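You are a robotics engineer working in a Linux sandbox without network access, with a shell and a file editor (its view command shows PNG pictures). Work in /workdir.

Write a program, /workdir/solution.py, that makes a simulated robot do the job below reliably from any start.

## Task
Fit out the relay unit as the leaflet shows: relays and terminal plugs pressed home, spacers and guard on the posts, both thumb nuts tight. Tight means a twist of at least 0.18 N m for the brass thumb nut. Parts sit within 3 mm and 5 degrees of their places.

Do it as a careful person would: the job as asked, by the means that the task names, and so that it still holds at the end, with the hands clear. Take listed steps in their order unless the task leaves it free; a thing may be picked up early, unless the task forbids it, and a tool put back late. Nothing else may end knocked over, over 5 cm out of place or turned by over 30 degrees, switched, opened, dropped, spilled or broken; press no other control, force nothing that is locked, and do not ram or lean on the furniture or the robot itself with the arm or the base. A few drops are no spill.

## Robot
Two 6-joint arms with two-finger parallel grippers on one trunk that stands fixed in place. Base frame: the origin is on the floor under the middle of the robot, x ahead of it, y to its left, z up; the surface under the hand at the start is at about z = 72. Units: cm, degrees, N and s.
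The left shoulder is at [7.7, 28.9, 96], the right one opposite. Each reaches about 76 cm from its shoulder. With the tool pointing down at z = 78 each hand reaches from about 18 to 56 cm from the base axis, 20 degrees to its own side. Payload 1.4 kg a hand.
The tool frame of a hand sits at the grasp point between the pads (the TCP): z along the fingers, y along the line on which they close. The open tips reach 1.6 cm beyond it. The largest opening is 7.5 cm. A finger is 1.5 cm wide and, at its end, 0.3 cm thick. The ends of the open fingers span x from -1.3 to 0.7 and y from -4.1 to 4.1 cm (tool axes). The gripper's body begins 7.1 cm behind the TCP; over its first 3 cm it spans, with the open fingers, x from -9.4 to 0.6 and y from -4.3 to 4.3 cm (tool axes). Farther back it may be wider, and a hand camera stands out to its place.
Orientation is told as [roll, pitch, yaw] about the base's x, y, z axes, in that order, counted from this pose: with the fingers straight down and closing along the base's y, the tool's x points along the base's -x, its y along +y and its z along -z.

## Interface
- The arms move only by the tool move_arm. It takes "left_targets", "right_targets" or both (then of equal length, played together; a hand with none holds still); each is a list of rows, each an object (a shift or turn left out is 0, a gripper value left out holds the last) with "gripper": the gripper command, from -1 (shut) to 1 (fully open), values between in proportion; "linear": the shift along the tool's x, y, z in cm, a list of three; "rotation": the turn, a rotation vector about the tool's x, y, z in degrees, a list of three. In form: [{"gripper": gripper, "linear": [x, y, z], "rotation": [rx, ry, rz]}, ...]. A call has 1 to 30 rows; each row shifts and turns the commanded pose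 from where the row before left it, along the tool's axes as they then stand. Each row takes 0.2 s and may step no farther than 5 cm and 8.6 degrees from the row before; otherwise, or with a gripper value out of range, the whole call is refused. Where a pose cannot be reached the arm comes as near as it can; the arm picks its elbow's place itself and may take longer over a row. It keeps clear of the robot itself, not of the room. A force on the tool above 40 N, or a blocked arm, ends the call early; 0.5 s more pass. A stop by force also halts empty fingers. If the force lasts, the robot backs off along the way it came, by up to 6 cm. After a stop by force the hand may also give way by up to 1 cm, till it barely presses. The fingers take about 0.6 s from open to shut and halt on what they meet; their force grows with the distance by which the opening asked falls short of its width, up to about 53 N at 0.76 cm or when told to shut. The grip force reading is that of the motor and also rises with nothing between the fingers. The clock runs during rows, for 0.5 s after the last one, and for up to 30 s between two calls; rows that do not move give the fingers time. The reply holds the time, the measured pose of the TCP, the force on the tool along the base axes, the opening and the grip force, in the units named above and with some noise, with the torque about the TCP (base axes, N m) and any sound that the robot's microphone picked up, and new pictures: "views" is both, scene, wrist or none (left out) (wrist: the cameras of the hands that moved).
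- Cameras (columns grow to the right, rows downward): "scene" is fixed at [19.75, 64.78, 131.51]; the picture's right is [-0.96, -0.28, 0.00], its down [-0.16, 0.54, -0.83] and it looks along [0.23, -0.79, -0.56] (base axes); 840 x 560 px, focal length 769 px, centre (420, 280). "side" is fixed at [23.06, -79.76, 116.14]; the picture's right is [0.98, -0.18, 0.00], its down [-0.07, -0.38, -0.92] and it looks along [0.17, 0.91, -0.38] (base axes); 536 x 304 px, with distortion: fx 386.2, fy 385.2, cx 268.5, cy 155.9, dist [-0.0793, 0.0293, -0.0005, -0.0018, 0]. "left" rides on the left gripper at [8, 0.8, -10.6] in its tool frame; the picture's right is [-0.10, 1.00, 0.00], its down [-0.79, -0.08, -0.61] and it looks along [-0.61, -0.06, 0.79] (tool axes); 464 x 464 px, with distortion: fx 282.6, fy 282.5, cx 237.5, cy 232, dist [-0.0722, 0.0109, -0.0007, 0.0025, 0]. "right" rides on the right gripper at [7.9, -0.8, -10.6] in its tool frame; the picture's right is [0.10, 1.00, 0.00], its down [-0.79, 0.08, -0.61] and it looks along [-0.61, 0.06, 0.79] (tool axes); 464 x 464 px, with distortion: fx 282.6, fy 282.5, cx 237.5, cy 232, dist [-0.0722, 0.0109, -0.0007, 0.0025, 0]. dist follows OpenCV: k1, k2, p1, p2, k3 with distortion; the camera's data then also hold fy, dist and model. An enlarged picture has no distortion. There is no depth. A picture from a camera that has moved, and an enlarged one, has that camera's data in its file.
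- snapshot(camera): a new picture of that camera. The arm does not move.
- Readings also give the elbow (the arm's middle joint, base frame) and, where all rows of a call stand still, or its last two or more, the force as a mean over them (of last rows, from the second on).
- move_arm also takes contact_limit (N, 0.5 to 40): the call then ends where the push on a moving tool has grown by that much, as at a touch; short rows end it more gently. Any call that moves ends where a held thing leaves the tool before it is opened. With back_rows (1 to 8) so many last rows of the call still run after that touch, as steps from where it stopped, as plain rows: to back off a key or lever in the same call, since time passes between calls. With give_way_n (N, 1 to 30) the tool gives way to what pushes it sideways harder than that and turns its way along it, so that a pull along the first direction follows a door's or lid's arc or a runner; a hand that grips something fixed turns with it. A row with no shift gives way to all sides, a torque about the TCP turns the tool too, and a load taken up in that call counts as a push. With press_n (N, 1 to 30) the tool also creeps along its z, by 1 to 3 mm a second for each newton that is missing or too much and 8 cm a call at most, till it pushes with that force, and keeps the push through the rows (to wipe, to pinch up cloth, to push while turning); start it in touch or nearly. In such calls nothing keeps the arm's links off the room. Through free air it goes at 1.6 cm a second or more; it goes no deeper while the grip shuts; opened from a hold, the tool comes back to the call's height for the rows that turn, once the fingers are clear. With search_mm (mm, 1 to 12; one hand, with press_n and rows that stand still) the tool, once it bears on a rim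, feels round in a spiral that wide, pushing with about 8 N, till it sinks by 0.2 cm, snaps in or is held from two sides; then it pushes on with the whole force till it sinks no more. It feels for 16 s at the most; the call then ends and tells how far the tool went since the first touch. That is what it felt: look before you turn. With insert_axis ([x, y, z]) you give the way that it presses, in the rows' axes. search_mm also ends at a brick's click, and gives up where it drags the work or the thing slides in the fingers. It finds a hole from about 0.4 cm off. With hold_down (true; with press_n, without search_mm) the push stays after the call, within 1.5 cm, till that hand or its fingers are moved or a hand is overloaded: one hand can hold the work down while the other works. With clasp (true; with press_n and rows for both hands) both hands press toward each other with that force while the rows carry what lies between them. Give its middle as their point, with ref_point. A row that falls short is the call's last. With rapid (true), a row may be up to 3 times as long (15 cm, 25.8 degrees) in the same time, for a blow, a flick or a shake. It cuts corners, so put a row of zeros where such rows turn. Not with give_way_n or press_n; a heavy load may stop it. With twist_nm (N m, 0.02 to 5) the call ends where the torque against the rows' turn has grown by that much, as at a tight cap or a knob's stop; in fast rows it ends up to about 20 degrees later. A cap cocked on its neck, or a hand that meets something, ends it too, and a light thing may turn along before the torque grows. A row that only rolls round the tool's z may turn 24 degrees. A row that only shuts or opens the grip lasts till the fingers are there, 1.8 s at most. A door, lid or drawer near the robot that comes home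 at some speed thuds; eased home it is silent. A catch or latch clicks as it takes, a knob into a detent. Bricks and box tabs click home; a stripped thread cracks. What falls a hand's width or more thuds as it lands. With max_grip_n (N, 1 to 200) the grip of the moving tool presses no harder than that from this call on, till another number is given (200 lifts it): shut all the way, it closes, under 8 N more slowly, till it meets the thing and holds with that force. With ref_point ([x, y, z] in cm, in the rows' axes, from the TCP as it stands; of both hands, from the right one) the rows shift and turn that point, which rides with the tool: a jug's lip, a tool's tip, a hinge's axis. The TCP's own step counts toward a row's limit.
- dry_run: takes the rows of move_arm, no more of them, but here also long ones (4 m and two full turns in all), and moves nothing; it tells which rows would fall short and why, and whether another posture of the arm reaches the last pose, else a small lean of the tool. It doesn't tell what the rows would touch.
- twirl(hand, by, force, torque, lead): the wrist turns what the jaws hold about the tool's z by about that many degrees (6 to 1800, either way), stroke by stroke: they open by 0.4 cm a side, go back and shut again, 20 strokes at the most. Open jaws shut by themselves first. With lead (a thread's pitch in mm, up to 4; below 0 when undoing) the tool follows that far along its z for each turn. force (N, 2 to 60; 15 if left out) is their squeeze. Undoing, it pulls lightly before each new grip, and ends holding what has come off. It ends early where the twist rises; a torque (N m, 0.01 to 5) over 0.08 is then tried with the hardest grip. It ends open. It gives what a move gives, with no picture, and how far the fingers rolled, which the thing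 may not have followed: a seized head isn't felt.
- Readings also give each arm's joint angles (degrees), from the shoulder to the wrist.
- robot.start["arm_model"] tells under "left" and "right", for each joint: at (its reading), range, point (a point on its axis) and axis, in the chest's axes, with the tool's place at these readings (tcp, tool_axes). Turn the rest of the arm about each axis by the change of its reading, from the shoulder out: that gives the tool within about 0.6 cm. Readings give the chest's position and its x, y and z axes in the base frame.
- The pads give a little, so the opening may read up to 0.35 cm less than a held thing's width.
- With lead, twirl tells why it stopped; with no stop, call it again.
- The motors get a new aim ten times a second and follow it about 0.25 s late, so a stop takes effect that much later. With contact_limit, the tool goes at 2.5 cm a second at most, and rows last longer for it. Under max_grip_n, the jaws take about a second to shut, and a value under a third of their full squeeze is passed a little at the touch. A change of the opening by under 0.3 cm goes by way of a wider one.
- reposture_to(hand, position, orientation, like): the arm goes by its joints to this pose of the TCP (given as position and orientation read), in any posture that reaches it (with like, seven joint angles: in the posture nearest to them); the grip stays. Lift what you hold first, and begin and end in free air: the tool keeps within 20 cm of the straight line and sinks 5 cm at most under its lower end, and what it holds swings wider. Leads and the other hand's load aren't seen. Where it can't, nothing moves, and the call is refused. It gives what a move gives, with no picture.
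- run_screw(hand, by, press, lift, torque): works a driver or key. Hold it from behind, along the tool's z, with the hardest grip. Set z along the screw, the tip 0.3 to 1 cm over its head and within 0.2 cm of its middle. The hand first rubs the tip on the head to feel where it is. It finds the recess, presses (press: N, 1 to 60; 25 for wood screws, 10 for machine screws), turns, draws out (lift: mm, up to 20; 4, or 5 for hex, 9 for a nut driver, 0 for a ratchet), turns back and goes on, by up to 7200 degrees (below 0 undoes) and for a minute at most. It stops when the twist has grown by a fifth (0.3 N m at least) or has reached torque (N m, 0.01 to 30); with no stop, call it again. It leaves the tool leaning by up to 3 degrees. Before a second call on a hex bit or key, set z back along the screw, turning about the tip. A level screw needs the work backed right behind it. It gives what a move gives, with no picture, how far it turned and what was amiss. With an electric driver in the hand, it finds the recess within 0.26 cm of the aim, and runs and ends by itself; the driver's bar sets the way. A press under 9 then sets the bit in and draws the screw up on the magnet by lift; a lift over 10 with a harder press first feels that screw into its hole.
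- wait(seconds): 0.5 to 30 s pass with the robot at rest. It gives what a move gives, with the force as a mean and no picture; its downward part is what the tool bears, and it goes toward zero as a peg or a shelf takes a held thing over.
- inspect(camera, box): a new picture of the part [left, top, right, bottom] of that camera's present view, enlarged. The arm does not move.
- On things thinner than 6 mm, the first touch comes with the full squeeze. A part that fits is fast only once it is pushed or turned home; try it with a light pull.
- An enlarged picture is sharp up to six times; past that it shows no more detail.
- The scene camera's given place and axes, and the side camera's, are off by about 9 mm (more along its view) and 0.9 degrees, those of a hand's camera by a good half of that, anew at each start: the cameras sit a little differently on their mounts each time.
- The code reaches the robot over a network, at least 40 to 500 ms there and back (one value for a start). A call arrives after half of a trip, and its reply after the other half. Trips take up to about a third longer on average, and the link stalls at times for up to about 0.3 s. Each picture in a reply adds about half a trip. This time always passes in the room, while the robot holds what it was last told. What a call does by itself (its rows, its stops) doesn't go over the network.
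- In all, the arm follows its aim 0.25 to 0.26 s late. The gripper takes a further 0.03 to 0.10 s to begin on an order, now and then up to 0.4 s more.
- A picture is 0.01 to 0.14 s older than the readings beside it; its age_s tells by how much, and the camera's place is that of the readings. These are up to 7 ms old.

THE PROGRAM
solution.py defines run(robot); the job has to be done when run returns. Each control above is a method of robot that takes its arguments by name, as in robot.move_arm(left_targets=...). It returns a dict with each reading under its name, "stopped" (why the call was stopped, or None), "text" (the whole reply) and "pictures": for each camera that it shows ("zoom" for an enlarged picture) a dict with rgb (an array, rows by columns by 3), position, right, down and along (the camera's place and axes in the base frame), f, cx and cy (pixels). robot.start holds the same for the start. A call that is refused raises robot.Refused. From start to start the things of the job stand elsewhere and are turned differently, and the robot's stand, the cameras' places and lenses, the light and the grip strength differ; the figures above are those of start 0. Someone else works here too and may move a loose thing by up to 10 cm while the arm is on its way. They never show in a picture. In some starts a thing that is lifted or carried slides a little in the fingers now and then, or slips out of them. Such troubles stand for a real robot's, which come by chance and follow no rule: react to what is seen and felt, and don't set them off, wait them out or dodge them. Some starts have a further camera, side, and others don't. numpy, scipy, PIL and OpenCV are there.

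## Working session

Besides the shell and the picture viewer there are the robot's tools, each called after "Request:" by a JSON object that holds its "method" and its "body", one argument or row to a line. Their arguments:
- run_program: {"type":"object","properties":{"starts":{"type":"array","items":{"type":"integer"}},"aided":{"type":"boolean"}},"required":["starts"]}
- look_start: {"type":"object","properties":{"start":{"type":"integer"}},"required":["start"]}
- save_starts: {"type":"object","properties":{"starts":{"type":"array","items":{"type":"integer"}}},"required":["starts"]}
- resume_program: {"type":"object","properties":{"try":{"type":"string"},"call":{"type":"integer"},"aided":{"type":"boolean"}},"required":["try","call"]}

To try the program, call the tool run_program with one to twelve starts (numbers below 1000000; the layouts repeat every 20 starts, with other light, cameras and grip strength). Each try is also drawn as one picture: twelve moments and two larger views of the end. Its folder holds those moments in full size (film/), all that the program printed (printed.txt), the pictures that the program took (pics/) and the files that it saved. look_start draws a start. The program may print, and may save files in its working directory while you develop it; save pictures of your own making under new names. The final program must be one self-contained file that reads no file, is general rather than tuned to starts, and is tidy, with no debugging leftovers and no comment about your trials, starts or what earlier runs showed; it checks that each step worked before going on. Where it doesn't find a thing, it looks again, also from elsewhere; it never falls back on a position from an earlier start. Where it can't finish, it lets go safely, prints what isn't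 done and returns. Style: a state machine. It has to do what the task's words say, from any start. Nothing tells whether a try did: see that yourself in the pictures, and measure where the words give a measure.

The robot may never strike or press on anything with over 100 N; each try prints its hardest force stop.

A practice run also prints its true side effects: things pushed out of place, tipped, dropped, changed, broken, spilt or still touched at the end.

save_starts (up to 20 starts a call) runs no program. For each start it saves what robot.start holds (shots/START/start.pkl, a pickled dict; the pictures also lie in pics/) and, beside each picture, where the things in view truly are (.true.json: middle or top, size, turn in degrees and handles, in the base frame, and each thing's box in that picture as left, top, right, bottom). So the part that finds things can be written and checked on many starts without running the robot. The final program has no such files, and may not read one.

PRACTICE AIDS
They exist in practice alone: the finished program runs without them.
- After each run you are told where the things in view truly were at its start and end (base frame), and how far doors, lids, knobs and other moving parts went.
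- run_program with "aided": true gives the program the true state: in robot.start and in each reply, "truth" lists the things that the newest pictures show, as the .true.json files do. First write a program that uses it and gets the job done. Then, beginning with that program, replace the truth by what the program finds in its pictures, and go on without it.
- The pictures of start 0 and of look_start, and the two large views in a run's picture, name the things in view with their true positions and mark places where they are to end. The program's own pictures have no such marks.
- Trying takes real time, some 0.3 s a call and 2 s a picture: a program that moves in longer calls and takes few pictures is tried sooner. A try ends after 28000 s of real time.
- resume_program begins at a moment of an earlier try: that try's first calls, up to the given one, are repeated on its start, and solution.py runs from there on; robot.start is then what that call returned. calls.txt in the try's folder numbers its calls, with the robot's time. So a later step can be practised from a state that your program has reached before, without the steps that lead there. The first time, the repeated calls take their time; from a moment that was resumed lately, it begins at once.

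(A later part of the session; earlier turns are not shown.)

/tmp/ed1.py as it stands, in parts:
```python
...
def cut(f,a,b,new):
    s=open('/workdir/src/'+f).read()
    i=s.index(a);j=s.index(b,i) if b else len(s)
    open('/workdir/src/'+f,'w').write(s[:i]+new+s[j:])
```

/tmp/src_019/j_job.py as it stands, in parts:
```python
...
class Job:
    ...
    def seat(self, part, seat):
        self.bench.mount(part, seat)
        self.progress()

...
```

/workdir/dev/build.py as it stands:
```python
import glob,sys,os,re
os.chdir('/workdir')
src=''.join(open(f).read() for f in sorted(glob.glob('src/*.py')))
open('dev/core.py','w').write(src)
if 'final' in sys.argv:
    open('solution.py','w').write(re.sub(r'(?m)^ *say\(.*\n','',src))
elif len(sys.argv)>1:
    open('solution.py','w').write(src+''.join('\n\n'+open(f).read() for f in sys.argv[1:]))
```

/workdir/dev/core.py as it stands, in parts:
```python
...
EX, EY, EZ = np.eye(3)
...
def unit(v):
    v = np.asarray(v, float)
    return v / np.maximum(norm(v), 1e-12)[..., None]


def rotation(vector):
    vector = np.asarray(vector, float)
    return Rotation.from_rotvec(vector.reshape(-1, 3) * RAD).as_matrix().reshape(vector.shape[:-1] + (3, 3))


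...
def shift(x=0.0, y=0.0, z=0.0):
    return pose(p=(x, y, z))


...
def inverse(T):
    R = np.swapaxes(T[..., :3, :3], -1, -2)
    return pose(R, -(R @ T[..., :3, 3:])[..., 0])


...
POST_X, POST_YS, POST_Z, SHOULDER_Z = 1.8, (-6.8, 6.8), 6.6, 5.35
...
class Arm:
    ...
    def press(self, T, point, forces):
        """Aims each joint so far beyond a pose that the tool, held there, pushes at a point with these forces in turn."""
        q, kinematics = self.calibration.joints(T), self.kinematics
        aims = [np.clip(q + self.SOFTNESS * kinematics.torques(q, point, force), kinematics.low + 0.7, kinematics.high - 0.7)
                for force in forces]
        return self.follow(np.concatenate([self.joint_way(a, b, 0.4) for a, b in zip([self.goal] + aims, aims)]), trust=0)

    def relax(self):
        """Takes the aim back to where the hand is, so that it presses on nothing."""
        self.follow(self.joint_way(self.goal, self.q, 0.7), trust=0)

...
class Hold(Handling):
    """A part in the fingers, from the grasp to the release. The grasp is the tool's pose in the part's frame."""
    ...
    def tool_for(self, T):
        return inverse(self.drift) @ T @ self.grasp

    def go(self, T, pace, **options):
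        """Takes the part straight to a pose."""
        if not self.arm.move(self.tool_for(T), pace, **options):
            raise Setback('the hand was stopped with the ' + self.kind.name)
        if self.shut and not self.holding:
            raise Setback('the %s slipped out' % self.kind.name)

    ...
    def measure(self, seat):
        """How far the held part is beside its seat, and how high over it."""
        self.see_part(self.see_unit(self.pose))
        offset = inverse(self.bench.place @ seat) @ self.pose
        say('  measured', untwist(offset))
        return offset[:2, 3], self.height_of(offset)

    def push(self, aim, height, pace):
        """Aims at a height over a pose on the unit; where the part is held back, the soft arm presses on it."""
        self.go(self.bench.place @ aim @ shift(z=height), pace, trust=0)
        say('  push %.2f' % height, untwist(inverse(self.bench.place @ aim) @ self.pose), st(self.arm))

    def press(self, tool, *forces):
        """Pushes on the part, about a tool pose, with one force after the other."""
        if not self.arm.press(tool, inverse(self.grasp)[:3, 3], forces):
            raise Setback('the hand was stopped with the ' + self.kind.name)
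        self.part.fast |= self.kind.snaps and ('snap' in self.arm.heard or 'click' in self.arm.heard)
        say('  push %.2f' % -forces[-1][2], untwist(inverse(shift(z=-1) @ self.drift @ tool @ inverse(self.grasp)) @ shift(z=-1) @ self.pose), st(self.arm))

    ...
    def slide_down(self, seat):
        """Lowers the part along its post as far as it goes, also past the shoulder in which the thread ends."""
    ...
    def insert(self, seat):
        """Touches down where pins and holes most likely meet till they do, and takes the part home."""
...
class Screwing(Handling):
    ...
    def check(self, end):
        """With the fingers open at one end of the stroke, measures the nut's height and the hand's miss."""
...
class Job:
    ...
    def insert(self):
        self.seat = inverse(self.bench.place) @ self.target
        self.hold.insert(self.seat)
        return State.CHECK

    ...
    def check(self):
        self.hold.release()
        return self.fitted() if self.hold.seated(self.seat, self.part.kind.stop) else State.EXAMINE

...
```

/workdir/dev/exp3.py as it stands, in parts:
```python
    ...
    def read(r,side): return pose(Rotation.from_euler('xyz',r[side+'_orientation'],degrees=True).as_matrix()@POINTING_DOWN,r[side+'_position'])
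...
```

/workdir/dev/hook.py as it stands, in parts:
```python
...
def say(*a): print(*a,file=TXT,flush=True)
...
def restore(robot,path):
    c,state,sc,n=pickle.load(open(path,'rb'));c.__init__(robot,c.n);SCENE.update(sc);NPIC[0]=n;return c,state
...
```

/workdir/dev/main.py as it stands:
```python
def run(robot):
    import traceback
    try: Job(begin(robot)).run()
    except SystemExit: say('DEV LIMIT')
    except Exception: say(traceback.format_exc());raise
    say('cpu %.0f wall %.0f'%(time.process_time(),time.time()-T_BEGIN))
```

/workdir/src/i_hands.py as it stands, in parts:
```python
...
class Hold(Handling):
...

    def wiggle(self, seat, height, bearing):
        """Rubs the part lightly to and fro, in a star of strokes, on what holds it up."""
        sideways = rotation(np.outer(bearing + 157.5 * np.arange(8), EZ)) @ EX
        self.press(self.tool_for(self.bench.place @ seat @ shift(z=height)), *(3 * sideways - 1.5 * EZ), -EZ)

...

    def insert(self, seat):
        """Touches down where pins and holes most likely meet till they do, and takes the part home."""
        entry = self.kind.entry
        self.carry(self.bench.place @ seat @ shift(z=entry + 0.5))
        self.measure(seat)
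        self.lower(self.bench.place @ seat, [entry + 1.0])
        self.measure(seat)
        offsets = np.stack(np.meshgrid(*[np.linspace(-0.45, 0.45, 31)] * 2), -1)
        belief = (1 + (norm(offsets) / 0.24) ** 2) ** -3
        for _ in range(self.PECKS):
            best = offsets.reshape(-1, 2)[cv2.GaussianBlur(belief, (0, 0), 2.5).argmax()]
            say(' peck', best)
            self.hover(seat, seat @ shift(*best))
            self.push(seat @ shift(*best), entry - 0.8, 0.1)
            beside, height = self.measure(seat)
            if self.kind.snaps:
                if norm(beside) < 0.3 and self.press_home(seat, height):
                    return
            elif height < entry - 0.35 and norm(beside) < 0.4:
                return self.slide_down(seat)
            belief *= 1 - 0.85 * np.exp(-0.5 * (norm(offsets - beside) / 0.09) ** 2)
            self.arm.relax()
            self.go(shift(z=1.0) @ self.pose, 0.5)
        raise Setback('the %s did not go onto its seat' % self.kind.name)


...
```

```bash
cd /workdir/runs/022_start135; grep -vE "in hand|unit " out.txt | cut -c1-130
```

```text
  measured [-0.11 -0.07 4.29 -0.23 0.50 -0.09]
  measured [0.08 0.05 2.78 -0.17 -0.26 -0.08]
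 peck [0.00 0.00]
  measured [-0.12 0.01 2.05 -0.02 0.28 0.35]
  push 0.90 [-0.00 0.03 1.10 0.03 -0.24 0.04] F [-0.20 -0.50 0.30] M [-0.05 0.01 0.03] w 3.75 
  measured [0.01 0.04 1.08 0.04 -0.13 0.00]
  push -0.20 [0.06 0.04 0.38 0.14 -0.24 -0.12] F [-0.50 -0.70 2.90] M [-0.01 0.01 0.06] w 3.75 
  measured [0.03 0.04 0.44 0.08 -0.31 -0.07]
  push 1.00 [-0.07 -0.01 -0.22 -0.17 0.29 0.06] F [0.80 0.30 -0.70] M [-0.01 -0.01 0.01] w 3.75 
  measured [-0.03 -0.03 0.15 -0.11 0.12 -0.17]
  push -0.30 [-0.00 0.07 -0.03 -0.02 -0.08 0.08] F [-4.00 -1.50 1.00] M [0.04 0.05 -0.02] w 3.75 
  measured [0.01 -0.00 0.01 0.05 -0.02 -0.00]
AGAIN
  measured [-0.05 0.04 0.87 -0.11 -0.09 -0.03]
  push -0.20 [0.06 -0.02 0.03 -0.19 0.02 -0.00] F [0.40 -0.10 0.20] M [-0.03 0.02 -0.02] w 3.75 
  measured [0.01 0.06 0.10 -0.13 0.01 0.06]
  push -0.30 [0.08 -0.03 0.00 -0.13 0.01 -0.04] F [-0.30 0.20 1.40] M [0.02 0.03 -0.02] w 3.75 
  measured [0.03 0.06 0.01 -0.02 0.04 0.06]
AGAIN
  measured [-0.01 -0.05 0.94 -0.44 0.32 0.12]
  push -0.20 [0.07 -0.00 0.36 -0.18 -0.19 0.11] F [1.00 0.70 2.50] M [-0.11 0.13 0.02] w 3.75 
  measured [0.09 -0.05 0.40 -0.20 -0.22 0.06]
  push 1.00 [-0.10 0.09 -0.19 0.22 0.03 0.01] F [2.50 1.10 -0.10] M [0.00 0.09 0.05] w 3.75 
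  measured [-0.04 -0.02 0.23 0.11 0.01 -0.11]
  push 1.00 [0.02 -0.19 0.03 -0.17 0.22 -0.26] F [5.90 3.10 -1.30] M [-0.02 0.08 0.00] w 3.75 
  measured [-0.05 -0.07 0.46 -0.14 0.25 -0.13]
  push 1.00 [-0.00 -0.11 -0.09 -0.04 0.16 0.04] F [0.70 1.10 -1.30] M [-0.01 -0.07 0.01] w 3.75 
  measured [-0.01 -0.11 0.37 -0.07 0.23 0.10]
  push 1.00 [0.07 0.02 0.16 0.22 0.11 0.07] F [7.10 4.00 -2.00] M [-0.02 0.09 0.04] w 3.75 
  measured [0.06 -0.00 0.57 0.23 0.12 0.04]
  push 1.00 [-0.01 -0.08 0.02 0.01 -0.07 0.01] F [7.80 3.10 -2.00] M [0.03 0.06 -0.02] w 3.75 
AGAIN
  measured [0.01 -0.13 1.11 0.05 -0.06 -0.01]
  push -0.20 [0.07 -0.01 0.40 0.06 0.03 0.01] F [-0.20 -0.40 2.20] M [0.03 0.03 -0.01] w 3.75 
  measured [0.09 -0.07 0.45 0.06 0.00 0.03]
  push 1.00 [-0.08 -0.04 0.08 -0.13 0.20 -0.02] F [-0.70 -0.60 0.40] M [0.02 0.03 0.06] w 3.75 
  measured [-0.07 0.02 0.52 -0.16 0.17 0.05]
  push 1.00 [-0.01 -0.10 0.09 -0.06 0.17 -0.06] F [1.60 0.10 -1.20] M [0.01 -0.01 0.01] w 3.75 
  measured [-0.06 -0.05 0.53 -0.02 0.15 -0.08]
  push 1.00 [-0.04 -0.08 0.10 -0.02 0.24 -0.26] F [-0.30 0.80 -0.30] M [0.03 -0.02 0.00] w 3.75 
  measured [-0.05 -0.03 0.55 -0.07 0.27 -0.16]
  push 1.00 [-0.05 0.03 0.08 0.03 0.28 0.14] F [1.50 0.30 -1.70] M [0.02 -0.01 -0.01] w 3.75 
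  measured [-0.06 -0.03 0.51 0.03 0.28 0.06]
  push 1.00 [0.07 -0.07 0.32 0.11 0.08 -0.18] F [7.40 5.20 -2.20] M [-0.08 0.05 -0.07] w 3.75 
AGAIN
  measured [0.00 -0.02 1.37 0.11 0.21 0.03]
  push -0.20 [-0.01 0.01 0.25 0.17 -0.39 0.10] F [0.50 -0.40 0.60] M [0.00 0.05 0.00] w 3.75 
  measured [0.03 -0.03 0.30 0.15 -0.40 0.02]
  push 1.00 [-0.05 -0.01 0.04 0.05 -0.30 -0.05] F [1.10 0.40 0.20] M [-0.01 0.01 0.01] w 3.75 
  measured [-0.06 0.03 0.45 -0.08 -0.30 -0.03]
  push 1.00 [0.00 -0.13 0.07 0.04 -0.11 -0.19] F [0.90 -0.60 -1.30] M [0.00 -0.03 -0.02] w 3.75 
  measured [-0.05 -0.01 0.51 0.08 -0.22 -0.08]
  push 1.00 [-0.13 0.01 -0.03 -0.11 -0.11 0.05] F [-6.30 -3.10 -2.10] M [0.09 -0.05 0.05] w 3.75 
  measured [-0.05 -0.10 0.42 -0.34 0.00 -0.11]
  push 1.00 [0.03 -0.11 0.13 -0.03 -0.01 -0.12] F [-0.50 0.30 -0.70] M [0.06 0.05 -0.04] w 3.75 
  measured [-0.06 0.02 0.58 -0.16 -0.05 0.03]
  push 1.00 [0.01 -0.04 0.22 0.15 -0.07 -0.08] F [7.20 3.70 -2.10] M [-0.06 0.08 -0.02] w 3.75 
AGAIN
  measured [-0.06 -0.10 1.34 0.04 -0.09 -0.05]
  push -0.20 [0.03 -0.05 0.18 0.03 -0.20 -0.07] F [-0.50 -1.20 0.30] M [0.02 -0.01 0.06] w 3.75 
  measured [0.02 -0.08 0.16 0.07 -0.13 -0.05]
  push -0.30 [0.02 -0.08 0.05 0.07 -0.13 -0.05] F [-1.60 0.10 0.20] M [0.00 0.03 -0.01] w 3.75 
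  measured [0.05 -0.06 0.06 0.07 -0.29 -0.13]
AGAIN
  measured [-0.06 -0.12 1.14 0.01 -0.06 0.01]
  push -0.20 [0.09 0.00 0.36 0.01 -0.07 0.01] F [1.00 1.00 1.40] M [0.08 0.07 0.02] w 3.75 
  measured [0.10 0.01 0.45 -0.04 -0.17 -0.01]
  push 1.00 [-0.04 0.02 0.04 -0.02 0.12 0.05] F [1.80 0.90 -1.40] M [0.03 -0.04 -0.03] w 3.75 
  measured [-0.03 0.01 0.43 -0.13 0.07 -0.06]
  push 1.00 [0.03 -0.24 -0.03 -0.04 -0.12 -0.31] F [-2.30 -1.00 0.60] M [-0.07 -0.03 -0.03] w 3.75 
  measured [-0.05 -0.05 0.44 -0.01 -0.10 -0.11]
  push 1.00 [-0.08 -0.07 0.07 -0.09 0.01 0.01] F [-1.50 -0.70 -1.10] M [-0.08 -0.01 -0.02] w 3.75 
  measured [-0.05 -0.10 0.52 -0.09 0.00 -0.03]
  push 1.00 [0.03 -0.02 -0.02 0.22 0.08 -0.02] F [-5.60 -2.60 -0.60] M [0.10 0.01 0.02] w 3.75 
  measured [-0.03 0.05 0.42 0.11 0.13 0.02]
  push 1.00 [-0.02 -0.05 -0.07 0.22 0.13 0.02] F [-0.70 0.20 -1.30] M [0.05 -0.08 -0.02] w 3.75 
  seated [0.03 -0.04 -0.01 0.10 0.00 -0.52] sup 0.91 match 0.94 pic 249
State.CHOOSE
```

```bash
cd /workdir/dev; cat > exp8.py <<'EOF'
def run(robot):
    import traceback
    c,(job,state)=restore(robot,'/workdir/runs/021_start135/cp474.pkl');os.environ['NOCP']='1'
    def slide(self,seat,F=3):
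        self.engaged=True
        self.push(seat,-0.2,0.15);h=self.measure(seat)[1]
        for k in range(16):
            if h<0.2: break
            d=rotation(EZ*157.5*k)@EX
            self.arm.press(self.tool_for(self.bench.place@seat@shift(z=-0.2)),inverse(self.grasp)[:3,3],[F*d])
            b,h=self.measure(seat);say('   WIG',F,k,d[:2],b,'%.2f'%h,self.arm.force)
        self.push(seat,-0.2,0.15);self.measure(seat)
    Hold.slide_down=slide
    try:
        job.insert();hold=job.hold
        for F in (2,2,2,3,3,3,4,4,4):
            say('AGAIN')
            hold.arm.relax();hold.go(job.bench.place@job.seat@shift(0.1,-0.1,z=1.15),0.3);hold.measure(job.seat)
            hold.slide_down(job.seat,F)
        say(job.check())
    except Exception: say(traceback.format_exc())
EOF
python3 build.py dev/hook.py dev/exp8.py
```

```text
(no output)
```

Request:
{"method": "resume_program", "body": {
  "try": "021_start135",
  "call": 474
}}

```text
start 135: the program ran to its end; ended at 896 s after 191 calls; force stops 0; side effects: none; picture: runs/023_start135/film.png
truly, at the start (base frame, cm): white spacer middle [25.6, 1.0, 74.4], turned 29.0 degrees; white spacer middle [37.4, -23.1, 75.3], turned -65.0 degrees; relay guard middle [32.4, -24.3, 74.6], turned -85.0 degrees; yellow relay middle [31.5, -10.7, 75.0], turned -81.0 degrees; yellow relay middle [24.0, -15.0, 73.0], turned 174.0 degrees; yellow relay middle [33.0, -2.8, 75.0], turned -58.0 degrees; orange terminal plug middle [43.3, -23.3, 73.9], turned -84.0 degrees; green terminal plug middle [38.6, 4.5, 73.9], turned 85.0 degrees; blue terminal plug middle [31.3, 4.5, 73.9], turned 144.0 degrees; brass thumb nut middle [42.9, -36.3, 72.8], turned -91.0 degrees; brass thumb nut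 middle [39.4, -27.2, 73.5], turned 93.0 degrees; relay unit middle [43.7, -10.3, 76.7], turned -90.0 degrees; relay unit leaflet middle [58.7, -17.8, 86.5], turned -88.0 degrees
truly, at the end (base frame, cm): white spacer middle [45.5, -17.1, 76.5], turned 28.0 degrees; white spacer middle [45.5, -3.5, 76.5], turned 54.0 degrees; relay guard middle [45.6, -10.3, 78.8], turned -90.0 degrees; yellow relay middle [45.6, -6.6, 76.6], turned -90.0 degrees; yellow relay middle [45.6, -14.0, 76.6], turned -90.0 degrees; yellow relay middle [45.5, -10.3, 76.5], turned -90.0 degrees; orange terminal plug middle [40.8, -5.3, 75.1], turned -90.0 degrees; green terminal plug middle [40.8, -9.8, 75.1], turned -90.0 degrees; blue terminal plug middle [40.8, -14.9, 75.1], turned -90.0 degrees; brass thumb nut middle [42.9, -36.3, 72.8], turned -91.0 degrees; brass thumb nut middle [39.4, -27.2, 73.5], turned 93.0 degrees; relay unit middle [43.7, -10.3, 76.7], turned -90.0 degrees; relay unit leaflet middle [58.7, -17.8, 86.5], turned -88.0 degrees
```

```bash
cd /workdir/runs/023_start135; grep -E "WIG|AGAIN|push|seated|Trace|Error" out.txt | cut -c1-130; grep "unit " out.txt | tail -1
```

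```text
  push 0.90 [0.07 0.06 0.99 -0.04 -0.02 -0.01] F [0.00 -0.70 0.60] M [0.00 0.02 0.03] w 3.75 
  push -0.20 [0.14 0.04 0.43 -0.01 -0.06 -0.04] F [-0.40 -0.20 3.20] M [-0.07 0.03 -0.01] w 3.75 
   WIG 3 0 [1.00 0.00] [0.12 0.05] 0.46 [4.8, 3.9, 1.1]
   WIG 3 1 [-0.92 0.38] [0.06 0.05] 0.42 [2.4, 1.0, 4.4]
   WIG 3 2 [0.71 -0.71] [0.10 -0.10] 0.22 [-4.3, 0.3, -0.1]
   WIG 3 3 [-0.38 0.92] [0.04 0.03] 0.00 [-0.7, -1.4, 1.4]
  push -0.20 [0.11 -0.10 0.04 -0.02 -0.07 -0.12] F [3.20 1.00 0.50] M [0.14 0.03 0.00] w 3.75 
AGAIN
  push -0.20 [0.09 -0.05 0.35 0.01 -0.05 0.14] F [1.50 0.20 1.30] M [-0.15 0.09 0.03] w 3.75 
   WIG 2 0 [1.00 0.00] [0.12 0.00] 0.37 [-6.7, -3.5, -0.1]
   WIG 2 1 [-0.92 0.38] [-0.03 0.06] 0.09 [4.9, 2.1, -0.8]
  push -0.20 [0.19 -0.07 0.06 -0.26 -0.63 -0.12] F [-1.60 -0.20 -0.70] M [0.03 -0.05 0.00] w 3.75 
AGAIN
  push -0.20 [0.06 0.07 0.37 0.14 -0.25 0.19] F [1.10 0.40 1.40] M [-0.12 0.09 0.04] w 3.75 
   WIG 2 0 [1.00 0.00] [0.10 -0.04] 0.42 [5.0, 3.0, 0.7]
   WIG 2 1 [-0.92 0.38] [-0.05 0.07] 0.10 [3.8, 0.6, 1.0]
  push -0.20 [0.18 -0.10 0.06 -0.12 -0.43 -0.11] F [0.60 0.10 -1.30] M [-0.02 0.05 0.02] w 3.75 
AGAIN
  push -0.20 [0.09 -0.04 0.05 0.18 -0.22 0.13] F [0.60 0.30 0.90] M [-0.02 0.04 -0.02] w 3.75 
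  push -0.20 [0.02 0.02 0.03 0.25 -0.11 0.19] F [-3.10 -1.30 -0.90] M [-0.03 0.00 -0.03] w 3.75 
AGAIN
  push -0.20 [0.07 -0.01 0.36 0.08 -0.14 0.21] F [-0.10 0.00 1.40] M [-0.10 0.05 -0.02] w 3.75 
   WIG 3 0 [1.00 0.00] [0.10 -0.06] 0.44 [-1.3, 1.2, 0.1]
   WIG 3 1 [-0.92 0.38] [-0.03 0.07] -0.00 [-6.1, -4.8, -0.1]
  push -0.20 [0.31 -0.14 0.10 0.21 -0.59 0.08] F [0.10 -0.70 -1.20] M [-0.01 -0.01 -0.02] w 3.75 
AGAIN
  push -0.20 [0.02 0.03 0.40 0.17 -0.21 0.18] F [1.80 0.80 0.70] M [-0.08 0.08 0.07] w 3.75 
   WIG 3 0 [1.00 0.00] [0.11 -0.08] 0.51 [-11.4, -3.8, -0.2]
   WIG 3 1 [-0.92 0.38] [-0.04 0.03] 0.03 [-1.0, -1.8, -0.3]
  push -0.20 [0.27 -0.08 0.13 0.22 -0.37 -0.13] F [0.30 -0.20 -0.80] M [0.04 0.00 0.03] w 3.75 
AGAIN
  push -0.20 [0.07 -0.01 0.39 0.04 -0.06 0.23] F [-0.10 0.00 0.70] M [-0.04 0.00 0.01] w 3.75 
   WIG 3 0 [1.00 0.00] [0.10 -0.06] 0.42 [-0.3, 0.5, 1.3]
   WIG 3 1 [-0.92 0.38] [-0.04 0.04] 0.06 [-5.0, -4.4, 0.4]
  push -0.20 [0.20 -0.03 0.10 -0.12 -0.26 -0.02] F [-5.70 -3.60 -0.60] M [0.08 -0.04 0.03] w 3.75 
AGAIN
  push -0.20 [0.09 0.03 0.38 0.08 -0.06 0.04] F [-1.00 -0.30 1.50] M [-0.12 0.04 -0.03] w 3.75 
   WIG 4 0 [1.00 0.00] [0.11 -0.01] 0.48 [-7.7, -2.5, 0.1]
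   WIG 4 1 [-0.92 0.38] [-0.05 0.04] 0.44 [-0.2, -1.8, 2.3]
   WIG 4 2 [0.71 -0.71] [0.08 -0.11] 0.28 [0.0, 1.8, -1.8]
   WIG 4 3 [-0.38 0.92] [-0.01 0.03] 0.10 [0.7, -2.3, 0.0]
  push -0.20 [0.09 -0.14 0.04 0.18 -0.03 -0.51] F [-0.80 -0.50 0.10] M [0.08 0.02 0.01] w 3.75 
AGAIN
  push -0.20 [0.04 0.11 0.37 0.08 -0.25 0.23] F [1.80 -0.80 2.00] M [0.04 0.03 0.06] w 3.75 
   WIG 4 0 [1.00 0.00] [0.11 -0.03] 0.47 [-6.1, -1.9, 0.1]
   WIG 4 1 [-0.92 0.38] [-0.04 0.06] -0.00 [-4.7, -4.7, 0.2]
  push -0.20 [0.31 -0.07 0.19 -0.01 -0.54 0.09] F [0.70 0.20 -2.10] M [0.01 -0.03 -0.06] w 3.75 
AGAIN
  push -0.20 [0.07 0.08 0.39 0.20 -0.17 0.16] F [-1.10 -0.10 2.20] M [-0.12 0.06 0.00] w 3.75 
   WIG 4 0 [1.00 0.00] [0.11 0.04] 0.47 [-8.1, -2.1, -1.3]
   WIG 4 1 [-0.92 0.38] [-0.05 0.05] 0.44 [2.3, -1.1, 1.5]
   WIG 4 2 [0.71 -0.71] [0.09 -0.11] 0.41 [-3.5, 0.8, 0.6]
   WIG 4 3 [-0.38 0.92] [0.09 0.02] 0.41 [4.5, -0.1, 0.5]
   WIG 4 4 [-0.00 -1.00] [-0.04 -0.10] 0.07 [-6.2, -1.0, 0.6]
  push -0.20 [0.11 0.23 0.12 0.27 -0.46 0.47] F [0.30 0.20 -1.70] M [-0.06 0.01 0.00] w 3.75 
  seated [0.07 0.00 -0.01 0.06 -0.09 0.18] sup 0.89 match 0.94 pic 291
  unit [-0.05 -0.14 -0.03] [0.11 -0.05 0.24] sup 0.91 match 0.44 seen 1153 pic 290
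```

```bash
cd /workdir; cat > /tmp/e23.py <<'EOF'
exec(open('/tmp/ed1.py').read())
cut('i_hands.py',"    def wiggle(","    def insert",'''    def wiggle(self, aim, bearing):
        """Rubs the part to and fro, in a star of strokes, on what holds it up over a pose on the unit."""
        sideways = rotation(np.outer(bearing + 157.5 * np.arange(4), EZ)) @ EX
        self.press(self.tool_for(self.bench.place @ aim), *(2.5 * sideways), -0.3 * EZ)

    def slide_down(self, seat):
        """Lowers the part along its post as far as it goes, also past the shoulder in which the thread ends."""
        self.engaged = True
        shoulder, stop = SHOULDER_Z - seat[2, 3], self.kind.stop
        if shoulder > stop:
            self.push(seat, shoulder - 0.8, 0.15)
            for bearing in range(0, 360, 72):
                if self.measure(seat)[1] < shoulder - 0.22:
                    break
                self.wiggle(seat @ shift(z=shoulder - 0.8), bearing)
            else:
                return
        self.push(seat, stop - 0.3, 0.3)
        rest = self.measure(seat)[1] - stop
        if rest > 0.25:
            self.press(shift(z=-min(rest, 0.8)) @ self.arm.tool, -2 * EZ, -4 * EZ)

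''')
EOF
python3 /tmp/e23.py && python3 dev/build.py dev/hook.py dev/main.py && bash dev/smoke.sh
```

```text
undefined set()
unknown attrs set()
reached first move
```

Request:
{"method": "run_program", "body": {
  "starts": [161,162,165,167,168,171,173,174,175,176,177,179]
}}

```text
start 161: the program ran to its end; ended at 1572 s after 971 calls; force stops 0; side effects: none; picture: runs/024_start161/film.png
truly, at the start (base frame, cm): white spacer middle [29.1, -7.8, 74.4], turned 57.0 degrees; white spacer middle [31.0, 20.9, 74.4], turned -119.0 degrees; relay guard middle [37.1, -7.4, 73.7], turned -88.0 degrees; yellow relay middle [32.6, 10.0, 75.0], turned -121.0 degrees; yellow relay middle [57.6, 1.9, 73.0], turned 160.0 degrees; yellow relay middle [47.8, -14.7, 75.0], turned -131.0 degrees; orange terminal plug middle [29.7, -1.3, 72.7], turned 104.0 degrees; green terminal plug middle [51.5, 13.2, 73.9], turned -141.0 degrees; blue terminal plug middle [43.0, 13.4, 73.9], turned -89.0 degrees; brass thumb nut middle [58.4, -28.1, 72.6], turned -1.0 degrees; brass thumb nut middle [46.6, -26.6, 72.6], turned -1.0 degrees; relay unit middle [48.7, -0.3, 76.7], turned -90.0 degrees; relay unit leaflet middle [66.9, -2.8, 86.5], turned -90.0 degrees
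truly, at the end (base frame, cm): white spacer middle [50.3, -7.1, 76.5], turned 48.0 degrees; white spacer middle [50.5, 6.6, 76.5], turned -119.0 degrees; relay guard middle [50.4, -0.2, 78.8], turned -91.0 degrees; yellow relay middle [50.3, -4.0, 76.5], turned -91.0 degrees; yellow relay middle [50.5, -0.3, 76.6], turned -91.0 degrees; yellow relay middle [50.4, 3.4, 76.5], turned -91.0 degrees; orange terminal plug middle [45.7, 4.8, 75.1], turned -91.0 degrees; green terminal plug middle [45.7, 0.3, 75.1], turned -91.0 degrees; blue terminal plug middle [45.6, -4.8, 75.1], turned -91.0 degrees; brass thumb nut middle [50.5, 6.5, 80.0], turned -5.0 degrees; brass thumb nut middle [50.3, -7.1, 80.0], turned -55.0 degrees
The relay unit is fitted out.

start 162: the program ran to its end; ended at 1926 s after 1104 calls; force stops 0; side effects: none; picture: runs/024_start162/film.png
truly, at the start (base frame, cm): white spacer middle [34.9, 5.1, 75.3], turned 121.0 degrees; white spacer middle [38.0, 11.5, 75.3], turned -117.0 degrees; relay guard middle [32.8, -16.1, 74.3], turned -92.0 degrees; yellow relay middle [33.9, 0.6, 75.0], turned 132.0 degrees; yellow relay middle [41.9, 7.5, 75.0], turned 68.0 degrees; yellow relay middle [27.3, 9.1, 75.0], turned 95.0 degrees; orange terminal plug middle [46.3, 7.6, 73.9], turned 108.0 degrees; green terminal plug middle [33.2, 12.0, 73.9], turned 16.0 degrees; blue terminal plug middle [25.2, -19.1, 73.0], turned -94.0 degrees; brass thumb nut middle [59.2, -30.6, 72.6], turned 12.0 degrees; brass thumb nut middle [27.5, -0.6, 73.5], turned -134.0 degrees; relay unit middle [43.7, -5.3, 76.7], turned -90.0 degrees; relay unit leaflet middle [62.0, -4.6, 86.5], turned -89.0 degrees
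truly, at the end (base frame, cm): white spacer middle [45.6, -12.0, 76.5], turned 152.0 degrees; white spacer middle [45.6, 1.6, 76.5], turned -61.0 degrees; relay guard middle [45.6, -5.1, 78.8], turned -90.0 degrees; yellow relay middle [45.6, -5.2, 76.6], turned -90.0 degrees; yellow relay middle [45.6, -1.5, 76.6], turned -90.0 degrees; yellow relay middle [45.5, -8.9, 76.5], turned -90.0 degrees; orange terminal plug middle [40.9, -0.1, 75.1], turned -90.0 degrees; green terminal plug middle [40.8, -4.6, 75.1], turned -90.0 degrees; blue terminal plug middle [40.8, -9.7, 75.1], turned -90.0 degrees; brass thumb nut middle [45.6, 1.6, 80.0], turned -17.0 degrees; brass thumb nut middle [45.5, -12.0, 80.0], turned 155.0 degrees
The relay unit is fitted out.

start 165: the program ran to its end; ended at 1589 s after 899 calls; force stops 0; side effects: none; picture: runs/024_start165/film.png
truly, at the start (base frame, cm): white spacer middle [37.7, 9.6, 75.3], turned -137.0 degrees; white spacer middle [51.7, 25.8, 74.4], turned -150.0 degrees; relay guard middle [38.1, -8.8, 74.6], turned -86.0 degrees; yellow relay middle [46.0, 26.9, 74.1], turned -44.0 degrees; yellow relay middle [51.5, 21.3, 75.0], turned 72.0 degrees; yellow relay middle [57.4, 15.1, 74.1], turned -10.0 degrees; orange terminal plug middle [33.8, 9.4, 73.9], turned -179.0 degrees; green terminal plug middle [56.6, -11.7, 73.6], turned 17.0 degrees; blue terminal plug middle [37.8, 16.7, 73.9], turned 51.0 degrees; brass thumb nut middle [45.6, 19.2, 73.5], turned -157.0 degrees; brass thumb nut middle [49.0, -11.1, 73.5], turned -85.0 degrees; relay unit middle [48.7, 4.7, 76.7], turned -90.0 degrees; relay unit leaflet middle [66.9, 2.2, 86.5], turned -90.0 degrees
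truly, at the end (base frame, cm): white spacer middle [50.5, 11.5, 76.5], turned -168.0 degrees; white spacer middle [50.4, -2.0, 76.5], turned 123.0 degrees; relay guard middle [50.4, 4.7, 78.8], turned 90.0 degrees; yellow relay middle [50.5, 8.5, 76.6], turned -90.0 degrees; yellow relay middle [50.5, 4.8, 76.6], turned -90.0 degrees; yellow relay middle [50.5, 1.1, 76.6], turned -90.0 degrees; orange terminal plug middle [45.7, 9.8, 75.1], turned -90.0 degrees; green terminal plug middle [45.7, 5.3, 75.1], turned -90.0 degrees; blue terminal plug middle [45.7, 0.2, 75.1], turned -90.0 degrees; brass thumb nut middle [50.4, 11.6, 80.0], turned 175.0 degrees; brass thumb nut middle [50.4, -2.0, 80.0], turned -113.0 degrees
The relay unit is fitted out.

start 167: the program ran to its end; ended at 2149 s after 1138 calls; force stops 0; side effects: none; picture: runs/024_start167/film.png
truly, at the start (base frame, cm): white spacer middle [51.7, -19.9, 74.4], turned -43.0 degrees; white spacer middle [43.4, -19.0, 75.3], turned -143.0 degrees; relay guard middle [32.5, -19.0, 74.6], turned -103.0 degrees; yellow relay middle [47.5, 13.4, 75.0], turned 108.0 degrees; yellow relay middle [34.9, 5.3, 75.0], turned 174.0 degrees; yellow relay middle [38.2, 18.1, 73.3], turned 23.0 degrees; orange terminal plug middle [33.3, -6.0, 73.9], turned 136.0 degrees; green terminal plug middle [24.3, -4.1, 72.7], turned 117.0 degrees; blue terminal plug middle [42.5, 8.1, 73.9], turned -174.0 degrees; brass thumb nut middle [37.9, -33.4, 72.6], turned -78.0 degrees; brass thumb nut middle [52.3, -7.4, 72.6], turned 0.0 degrees; relay unit middle [43.7, -5.3, 76.7], turned -90.0 degrees; relay unit leaflet middle [61.9, -7.8, 86.5], turned -90.0 degrees
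truly, at the end (base frame, cm): white spacer middle [45.5, 1.6, 76.5], turned 43.0 degrees; white spacer middle [45.5, -12.1, 76.5], turned -134.0 degrees; relay guard middle [45.5, -5.2, 78.8], turned -90.0 degrees; yellow relay middle [45.5, -1.5, 76.5], turned -90.0 degrees; yellow relay middle [45.5, -5.2, 76.5], turned -90.0 degrees; yellow relay middle [45.5, -8.9, 76.5], turned -90.0 degrees; orange terminal plug middle [40.8, -0.2, 75.1], turned -90.0 degrees; green terminal plug middle [40.8, -4.7, 75.1], turned -91.0 degrees; blue terminal plug middle [40.8, -9.8, 75.1], turned -90.0 degrees; brass thumb nut middle [45.5, -12.0, 80.0], turned -57.0 degrees; brass thumb nut middle [45.5, 1.6, 80.0], turned -98.0 degrees
The relay unit is fitted out.

start 168: the program ran to its end; ended at 1564 s after 893 calls; force stops 0; side effects: none; picture: runs/024_start168/film.png
truly, at the start (base frame, cm): white spacer middle [48.2, -15.1, 75.3], turned -171.0 degrees; white spacer middle [45.7, 21.0, 74.4], turned -17.0 degrees; relay guard middle [42.5, -17.3, 74.6], turned -89.0 degrees; yellow relay middle [55.1, 14.1, 75.0], turned 41.0 degrees; yellow relay middle [41.3, -4.5, 75.0], turned -40.0 degrees; yellow relay middle [45.2, 7.2, 75.0], turned 6.0 degrees; orange terminal plug middle [42.6, 1.1, 73.9], turned -84.0 degrees; green terminal plug middle [53.7, -26.2, 73.6], turned 141.0 degrees; blue terminal plug middle [34.1, -12.6, 72.7], turned 86.0 degrees; brass thumb nut middle [61.4, -16.6, 72.8], turned 44.0 degrees; brass thumb nut middle [38.2, 13.8, 73.5], turned -67.0 degrees
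truly, at the end (base frame, cm): white spacer middle [55.5, -7.2, 76.5], turned -131.0 degrees; white spacer middle [55.6, 6.4, 76.5], turned -58.0 degrees; relay guard middle [55.6, -0.4, 78.8], turned -90.0 degrees; yellow relay middle [55.6, 3.3, 76.5], turned -90.0 degrees; yellow relay middle [55.6, -0.4, 76.5], turned -90.0 degrees; yellow relay middle [55.5, -4.1, 76.5], turned -90.0 degrees; orange terminal plug middle [50.9, 4.6, 75.1], turned -90.0 degrees; green terminal plug middle [50.9, 0.1, 75.1], turned -90.0 degrees; blue terminal plug middle [50.9, -5.0, 75.1], turned -90.0 degrees; brass thumb nut middle [55.5, -7.2, 80.0], turned 14.0 degrees; brass thumb nut middle [55.6, 6.4, 80.0], turned -143.0 degrees
The relay unit is fitted out.

start 171: the program ran to its end; ended at 1365 s after 841 calls; force stops 0; side effects: none; picture: runs/024_start171/film.png
truly, at the start (base frame, cm): white spacer middle [58.3, 26.3, 74.4], turned 13.0 degrees; white spacer middle [39.0, -15.8, 75.3], turned 55.0 degrees; relay guard middle [32.5, -12.3, 74.6], turned -89.0 degrees; yellow relay middle [34.5, 1.1, 75.0], turned 51.0 degrees; yellow relay middle [23.8, 0.5, 74.1], turned 177.0 degrees; yellow relay middle [39.0, 18.3, 75.0], turned 45.0 degrees; orange terminal plug middle [43.0, -10.9, 73.9], turned 175.0 degrees; green terminal plug middle [26.8, -19.8, 73.9], turned 137.0 degrees; blue terminal plug middle [25.3, 16.5, 73.5], turned 125.0 degrees; brass thumb nut middle [51.3, -8.7, 73.0], turned 30.0 degrees; brass thumb nut middle [32.9, 10.9, 73.5], turned -131.0 degrees; relay unit middle [43.7, 4.7, 76.7], turned -90.0 degrees; relay unit leaflet middle [61.9, 2.2, 86.5], turned -90.0 degrees
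truly, at the end (base frame, cm): white spacer middle [45.6, 11.5, 76.5], turned -161.0 degrees; white spacer middle [45.5, -2.1, 76.5], turned 166.0 degrees; relay guard middle [45.6, 4.7, 78.8], turned -91.0 degrees; yellow relay middle [45.7, 4.7, 76.6], turned -90.0 degrees; yellow relay middle [45.6, 8.4, 76.5], turned -90.0 degrees; yellow relay middle [45.6, 1.0, 76.5], turned -90.0 degrees; orange terminal plug middle [40.9, 9.7, 75.1], turned -90.0 degrees; green terminal plug middle [40.9, 5.2, 75.1], turned -90.0 degrees; blue terminal plug middle [40.8, 0.1, 75.1], turned -91.0 degrees; brass thumb nut middle [51.3, -8.7, 73.0], turned 30.0 degrees; brass thumb nut middle [45.6, 11.5, 80.0], turned 179.0 degrees
Not done: 1 nut not fitted

start 173: the program ran to its end; ended at 1654 s after 944 calls; force stops 0; side effects: none; picture: runs/024_start173/film.png
truly, at the start (base frame, cm): white spacer middle [57.3, 19.5, 74.4], turned -104.0 degrees; white spacer middle [34.5, 0.5, 75.3], turned 146.0 degrees; relay guard middle [34.2, -14.3, 74.6], turned -87.0 degrees; yellow relay middle [36.5, 13.3, 75.0], turned -177.0 degrees; yellow relay middle [46.2, -12.7, 75.0], turned 28.0 degrees; yellow relay middle [42.0, 21.9, 74.1], turned -107.0 degrees; orange terminal plug middle [23.8, 4.7, 73.0], turned 170.0 degrees; green terminal plug middle [27.6, 15.8, 73.9], turned -60.0 degrees; blue terminal plug middle [50.3, -23.4, 73.9], turned 74.0 degrees; brass thumb nut middle [26.6, -11.8, 73.5], turned 66.0 degrees; brass thumb nut middle [45.8, -18.9, 73.5], turned -162.0 degrees; relay unit middle [43.7, -0.3, 76.7], turned -90.0 degrees; relay unit leaflet middle [61.7, -5.4, 86.5], turned -92.0 degrees
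truly, at the end (base frame, cm): white spacer middle [45.6, 6.5, 76.5], turned 90.0 degrees; white spacer middle [45.5, -7.1, 76.5], turned -180.0 degrees; relay guard middle [45.6, -0.4, 78.8], turned -90.0 degrees; yellow relay middle [45.6, 3.4, 76.5], turned -90.0 degrees; yellow relay middle [45.6, -0.3, 76.6], turned -90.0 degrees; yellow relay middle [45.6, -4.0, 76.5], turned -90.0 degrees; orange terminal plug middle [40.8, 4.7, 75.1], turned -90.0 degrees; green terminal plug middle [40.9, 0.2, 75.1], turned -90.0 degrees; blue terminal plug middle [40.9, -4.9, 75.1], turned -90.0 degrees; brass thumb nut middle [45.6, 6.5, 80.0], turned 86.0 degrees; brass thumb nut middle [45.6, -7.1, 80.0], turned -177.0 degrees
The relay unit is fitted out.

start 174: the program ran to its end; ended at 1754 s after 878 calls; force stops 0; side effects: none; picture: runs/024_start174/film.png
truly, at the start (base frame, cm): white spacer middle [52.3, 5.2, 75.3], turned 54.0 degrees; white spacer middle [43.7, 5.3, 75.3], turned 140.0 degrees; relay guard middle [41.9, -27.1, 74.6], turned -93.0 degrees; yellow relay middle [35.6, 12.0, 74.1], turned -155.0 degrees; yellow relay middle [44.0, 12.4, 74.1], turned -168.0 degrees; yellow relay middle [42.8, -2.7, 75.0], turned -121.0 degrees; orange terminal plug middle [34.8, 1.5, 73.0], turned -66.0 degrees; green terminal plug middle [53.4, -38.6, 73.0], turned -96.0 degrees; blue terminal plug middle [42.0, -15.0, 73.9], turned -117.0 degrees; brass thumb nut middle [35.2, -20.3, 72.6], turned 112.0 degrees; brass thumb nut middle [56.3, -30.8, 73.5], turned 162.0 degrees; relay unit middle [53.7, -10.3, 76.7], turned -90.0 degrees; relay unit leaflet middle [70.8, -14.5, 86.5], turned -87.0 degrees
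truly, at the end (base frame, cm): white spacer middle [55.5, -17.1, 76.5], turned 120.0 degrees; white spacer middle [55.4, -3.5, 76.5], turned 106.0 degrees; relay guard middle [55.5, -10.2, 78.8], turned -90.0 degrees; yellow relay middle [55.5, -14.0, 76.6], turned -90.0 degrees; yellow relay middle [55.4, -6.6, 76.5], turned -90.0 degrees; yellow relay middle [55.4, -10.3, 76.5], turned -90.0 degrees; orange terminal plug middle [50.7, -5.3, 75.1], turned -89.0 degrees; green terminal plug middle [50.7, -9.8, 75.1], turned -90.0 degrees; blue terminal plug middle [50.7, -14.9, 75.1], turned -90.0 degrees; brass thumb nut middle [55.4, -3.5, 80.0], turned 116.0 degrees; brass thumb nut middle [55.4, -17.1, 80.0], turned 129.0 degrees
The relay unit is fitted out.

start 175: the program ran to its end; ended at 1736 s after 1079 calls; force stops 0; side effects: none; picture: runs/024_start175/film.png
truly, at the start (base frame, cm): white spacer middle [25.6, 1.0, 74.4], turned 29.0 degrees; white spacer middle [37.4, -23.1, 75.3], turned -65.0 degrees; relay guard middle [32.4, -24.3, 74.6], turned -85.0 degrees; yellow relay middle [31.5, -10.7, 75.0], turned -81.0 degrees; yellow relay middle [24.0, -15.0, 73.0], turned 174.0 degrees; yellow relay middle [33.0, -2.8, 75.0], turned -58.0 degrees; orange terminal plug middle [43.3, -23.3, 73.9], turned -84.0 degrees; green terminal plug middle [38.6, 4.5, 73.9], turned 85.0 degrees; blue terminal plug middle [31.3, 4.5, 73.9], turned 144.0 degrees; brass thumb nut middle [42.9, -36.3, 72.8], turned -91.0 degrees; brass thumb nut middle [39.4, -27.2, 73.5], turned 93.0 degrees; relay unit middle [43.7, -10.3, 76.7], turned -90.0 degrees; relay unit leaflet middle [58.7, -17.8, 86.5], turned -88.0 degrees
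truly, at the end (base frame, cm): white spacer middle [45.5, -17.1, 76.5], turned 27.0 degrees; white spacer middle [45.5, -3.5, 76.5], turned 66.0 degrees; relay guard middle [45.5, -10.3, 78.8], turned -90.0 degrees; yellow relay middle [45.5, -10.3, 76.5], turned -90.0 degrees; yellow relay middle [45.6, -14.0, 76.6], turned -90.0 degrees; yellow relay middle [45.4, -6.6, 76.5], turned -90.0 degrees; orange terminal plug middle [40.7, -5.3, 75.1], turned -89.0 degrees; green terminal plug middle [40.8, -9.8, 75.1], turned -90.0 degrees; blue terminal plug middle [40.8, -14.9, 75.1], turned -90.0 degrees; brass thumb nut middle [45.4, -3.5, 80.0], turned -22.0 degrees; brass thumb nut middle [45.5, -17.1, 80.0], turned 64.0 degrees; relay unit leaflet middle [59.0, -17.9, 86.5], turned -87.0 degrees
The relay unit is fitted out.

start 176: the program ran to its end; ended at 1436 s after 942 calls; force stops 0; side effects: none; picture: runs/024_start176/film.png
truly, at the start (base frame, cm): white spacer middle [31.5, 2.0, 75.3], turned -141.0 degrees; white spacer middle [28.7, 5.8, 74.4], turned 13.0 degrees; relay guard middle [37.5, -22.3, 74.6], turned -89.0 degrees; yellow relay middle [53.0, 7.1, 75.0], turned -47.0 degrees; yellow relay middle [36.1, 5.6, 75.0], turned 4.0 degrees; yellow relay middle [38.6, -7.5, 75.0], turned 7.0 degrees; orange terminal plug middle [55.2, -15.9, 73.9], turned -3.0 degrees; green terminal plug middle [30.4, -3.5, 73.5], turned -147.0 degrees; blue terminal plug middle [50.5, 15.5, 73.7], turned -64.0 degrees; brass thumb nut middle [51.3, -34.4, 72.6], turned -48.0 degrees; brass thumb nut middle [30.6, -20.9, 73.0], turned -16.0 degrees; relay unit middle [48.7, -5.3, 76.7], turned -90.0 degrees; relay unit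 leaflet middle [65.6, -9.2, 86.5], turned -89.0 degrees
truly, at the end (base frame, cm): white spacer middle [50.5, -12.1, 76.5], turned -86.0 degrees; white spacer middle [50.6, 1.5, 76.5], turned 18.0 degrees; relay guard middle [50.6, -5.4, 78.8], turned -90.0 degrees; yellow relay middle [50.6, -1.6, 76.5], turned -91.0 degrees; yellow relay middle [50.5, -9.0, 76.5], turned -91.0 degrees; yellow relay middle [50.6, -5.3, 76.6], turned -91.0 degrees; orange terminal plug middle [45.9, -0.3, 75.2], turned -90.0 degrees; green terminal plug middle [45.8, -4.8, 75.1], turned -91.0 degrees; blue terminal plug middle [45.8, -9.9, 75.1], turned -90.0 degrees; brass thumb nut middle [50.6, 1.5, 80.0], turned -39.0 degrees; brass thumb nut middle [50.5, -12.1, 80.0], turned 68.0 degrees
The relay unit is fitted out.

start 177: the program ran to its end; ended at 1493 s after 860 calls; force stops 0; side effects: none; picture: runs/024_start177/film.png
truly, at the start (base frame, cm): white spacer middle [31.9, 6.4, 75.3], turned -29.0 degrees; white spacer middle [30.8, 11.4, 74.4], turned 124.0 degrees; relay guard middle [32.5, -27.3, 74.6], turned -89.0 degrees; yellow relay middle [24.3, 4.0, 74.1], turned 0.0 degrees; yellow relay middle [24.4, 9.6, 74.1], turned 98.0 degrees; yellow relay middle [42.9, 2.4, 75.0], turned -162.0 degrees; orange terminal plug middle [31.9, -8.8, 73.9], turned 159.0 degrees; green terminal plug middle [33.5, 1.9, 73.9], turned -130.0 degrees; blue terminal plug middle [38.8, 8.6, 73.9], turned -80.0 degrees; brass thumb nut middle [46.2, -26.8, 73.5], turned -79.0 degrees; brass thumb nut middle [25.6, -14.6, 72.8], turned -76.0 degrees; relay unit middle [43.7, -10.3, 76.7], turned -90.0 degrees; relay unit leaflet middle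 [58.5, -8.9, 86.5], turned -92.0 degrees
truly, at the end (base frame, cm): white spacer middle [45.5, -3.5, 76.5], turned -12.0 degrees; white spacer middle [45.6, -17.1, 76.5], turned 96.0 degrees; relay guard middle [45.6, -10.3, 78.8], turned -89.0 degrees; yellow relay middle [45.6, -14.0, 76.6], turned -89.0 degrees; yellow relay middle [45.5, -6.6, 76.5], turned -89.0 degrees; yellow relay middle [45.6, -10.3, 76.6], turned -89.0 degrees; orange terminal plug middle [40.8, -5.4, 75.1], turned -89.0 degrees; green terminal plug middle [40.8, -9.9, 75.1], turned -89.0 degrees; blue terminal plug middle [40.9, -15.0, 75.1], turned -89.0 degrees; brass thumb nut middle [45.6, -17.1, 80.0], turned -132.0 degrees; brass thumb nut middle [45.4, -3.5, 80.0], turned 57.0 degrees
The relay unit is fitted out.

start 179: the program ran to its end; ended at 1411 s after 900 calls; force stops 0; side effects: none; picture: runs/024_start179/film.png
truly, at the start (base frame, cm): white spacer middle [36.2, 15.4, 75.3], turned -13.0 degrees; white spacer middle [51.4, 10.2, 74.4], turned 104.0 degrees; relay guard middle [32.3, -13.9, 74.6], turned -91.0 degrees; yellow relay middle [30.6, 22.7, 73.3], turned -6.0 degrees; yellow relay middle [33.9, 10.2, 75.0], turned 63.0 degrees; yellow relay middle [50.0, 21.5, 74.1], turned -9.0 degrees; orange terminal plug middle [43.7, 13.5, 73.9], turned -153.0 degrees; green terminal plug middle [45.8, -26.2, 73.6], turned -102.0 degrees; blue terminal plug middle [34.1, -2.2, 73.9], turned 14.0 degrees; brass thumb nut middle [39.9, -25.1, 73.5], turned 137.0 degrees; brass thumb nut middle [43.4, -18.7, 73.5], turned -5.0 degrees; relay unit middle [43.7, -0.3, 76.7], turned -90.0 degrees; relay unit leaflet middle [60.8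, 0.3, 86.5], turned -90.0 degrees
truly, at the end (base frame, cm): white spacer middle [45.2, -6.9, 76.5], turned 24.0 degrees; white spacer middle [45.6, 6.6, 76.5], turned 86.0 degrees; relay guard middle [45.5, 0.0, 78.8], turned -92.0 degrees; yellow relay middle [45.5, 3.6, 76.5], turned -92.0 degrees; yellow relay middle [45.5, -0.1, 76.6], turned -92.0 degrees; yellow relay middle [45.3, -3.8, 76.5], turned -92.0 degrees; orange terminal plug middle [40.8, 5.0, 75.1], turned -92.0 degrees; green terminal plug middle [40.7, 0.5, 75.1], turned -92.0 degrees; blue terminal plug middle [40.6, -4.6, 75.1], turned -92.0 degrees; brass thumb nut middle [45.6, 6.7, 80.0], turned 155.0 degrees; brass thumb nut middle [45.2, -6.9, 80.0], turned -29.0 degrees
The relay unit is fitted out.
```

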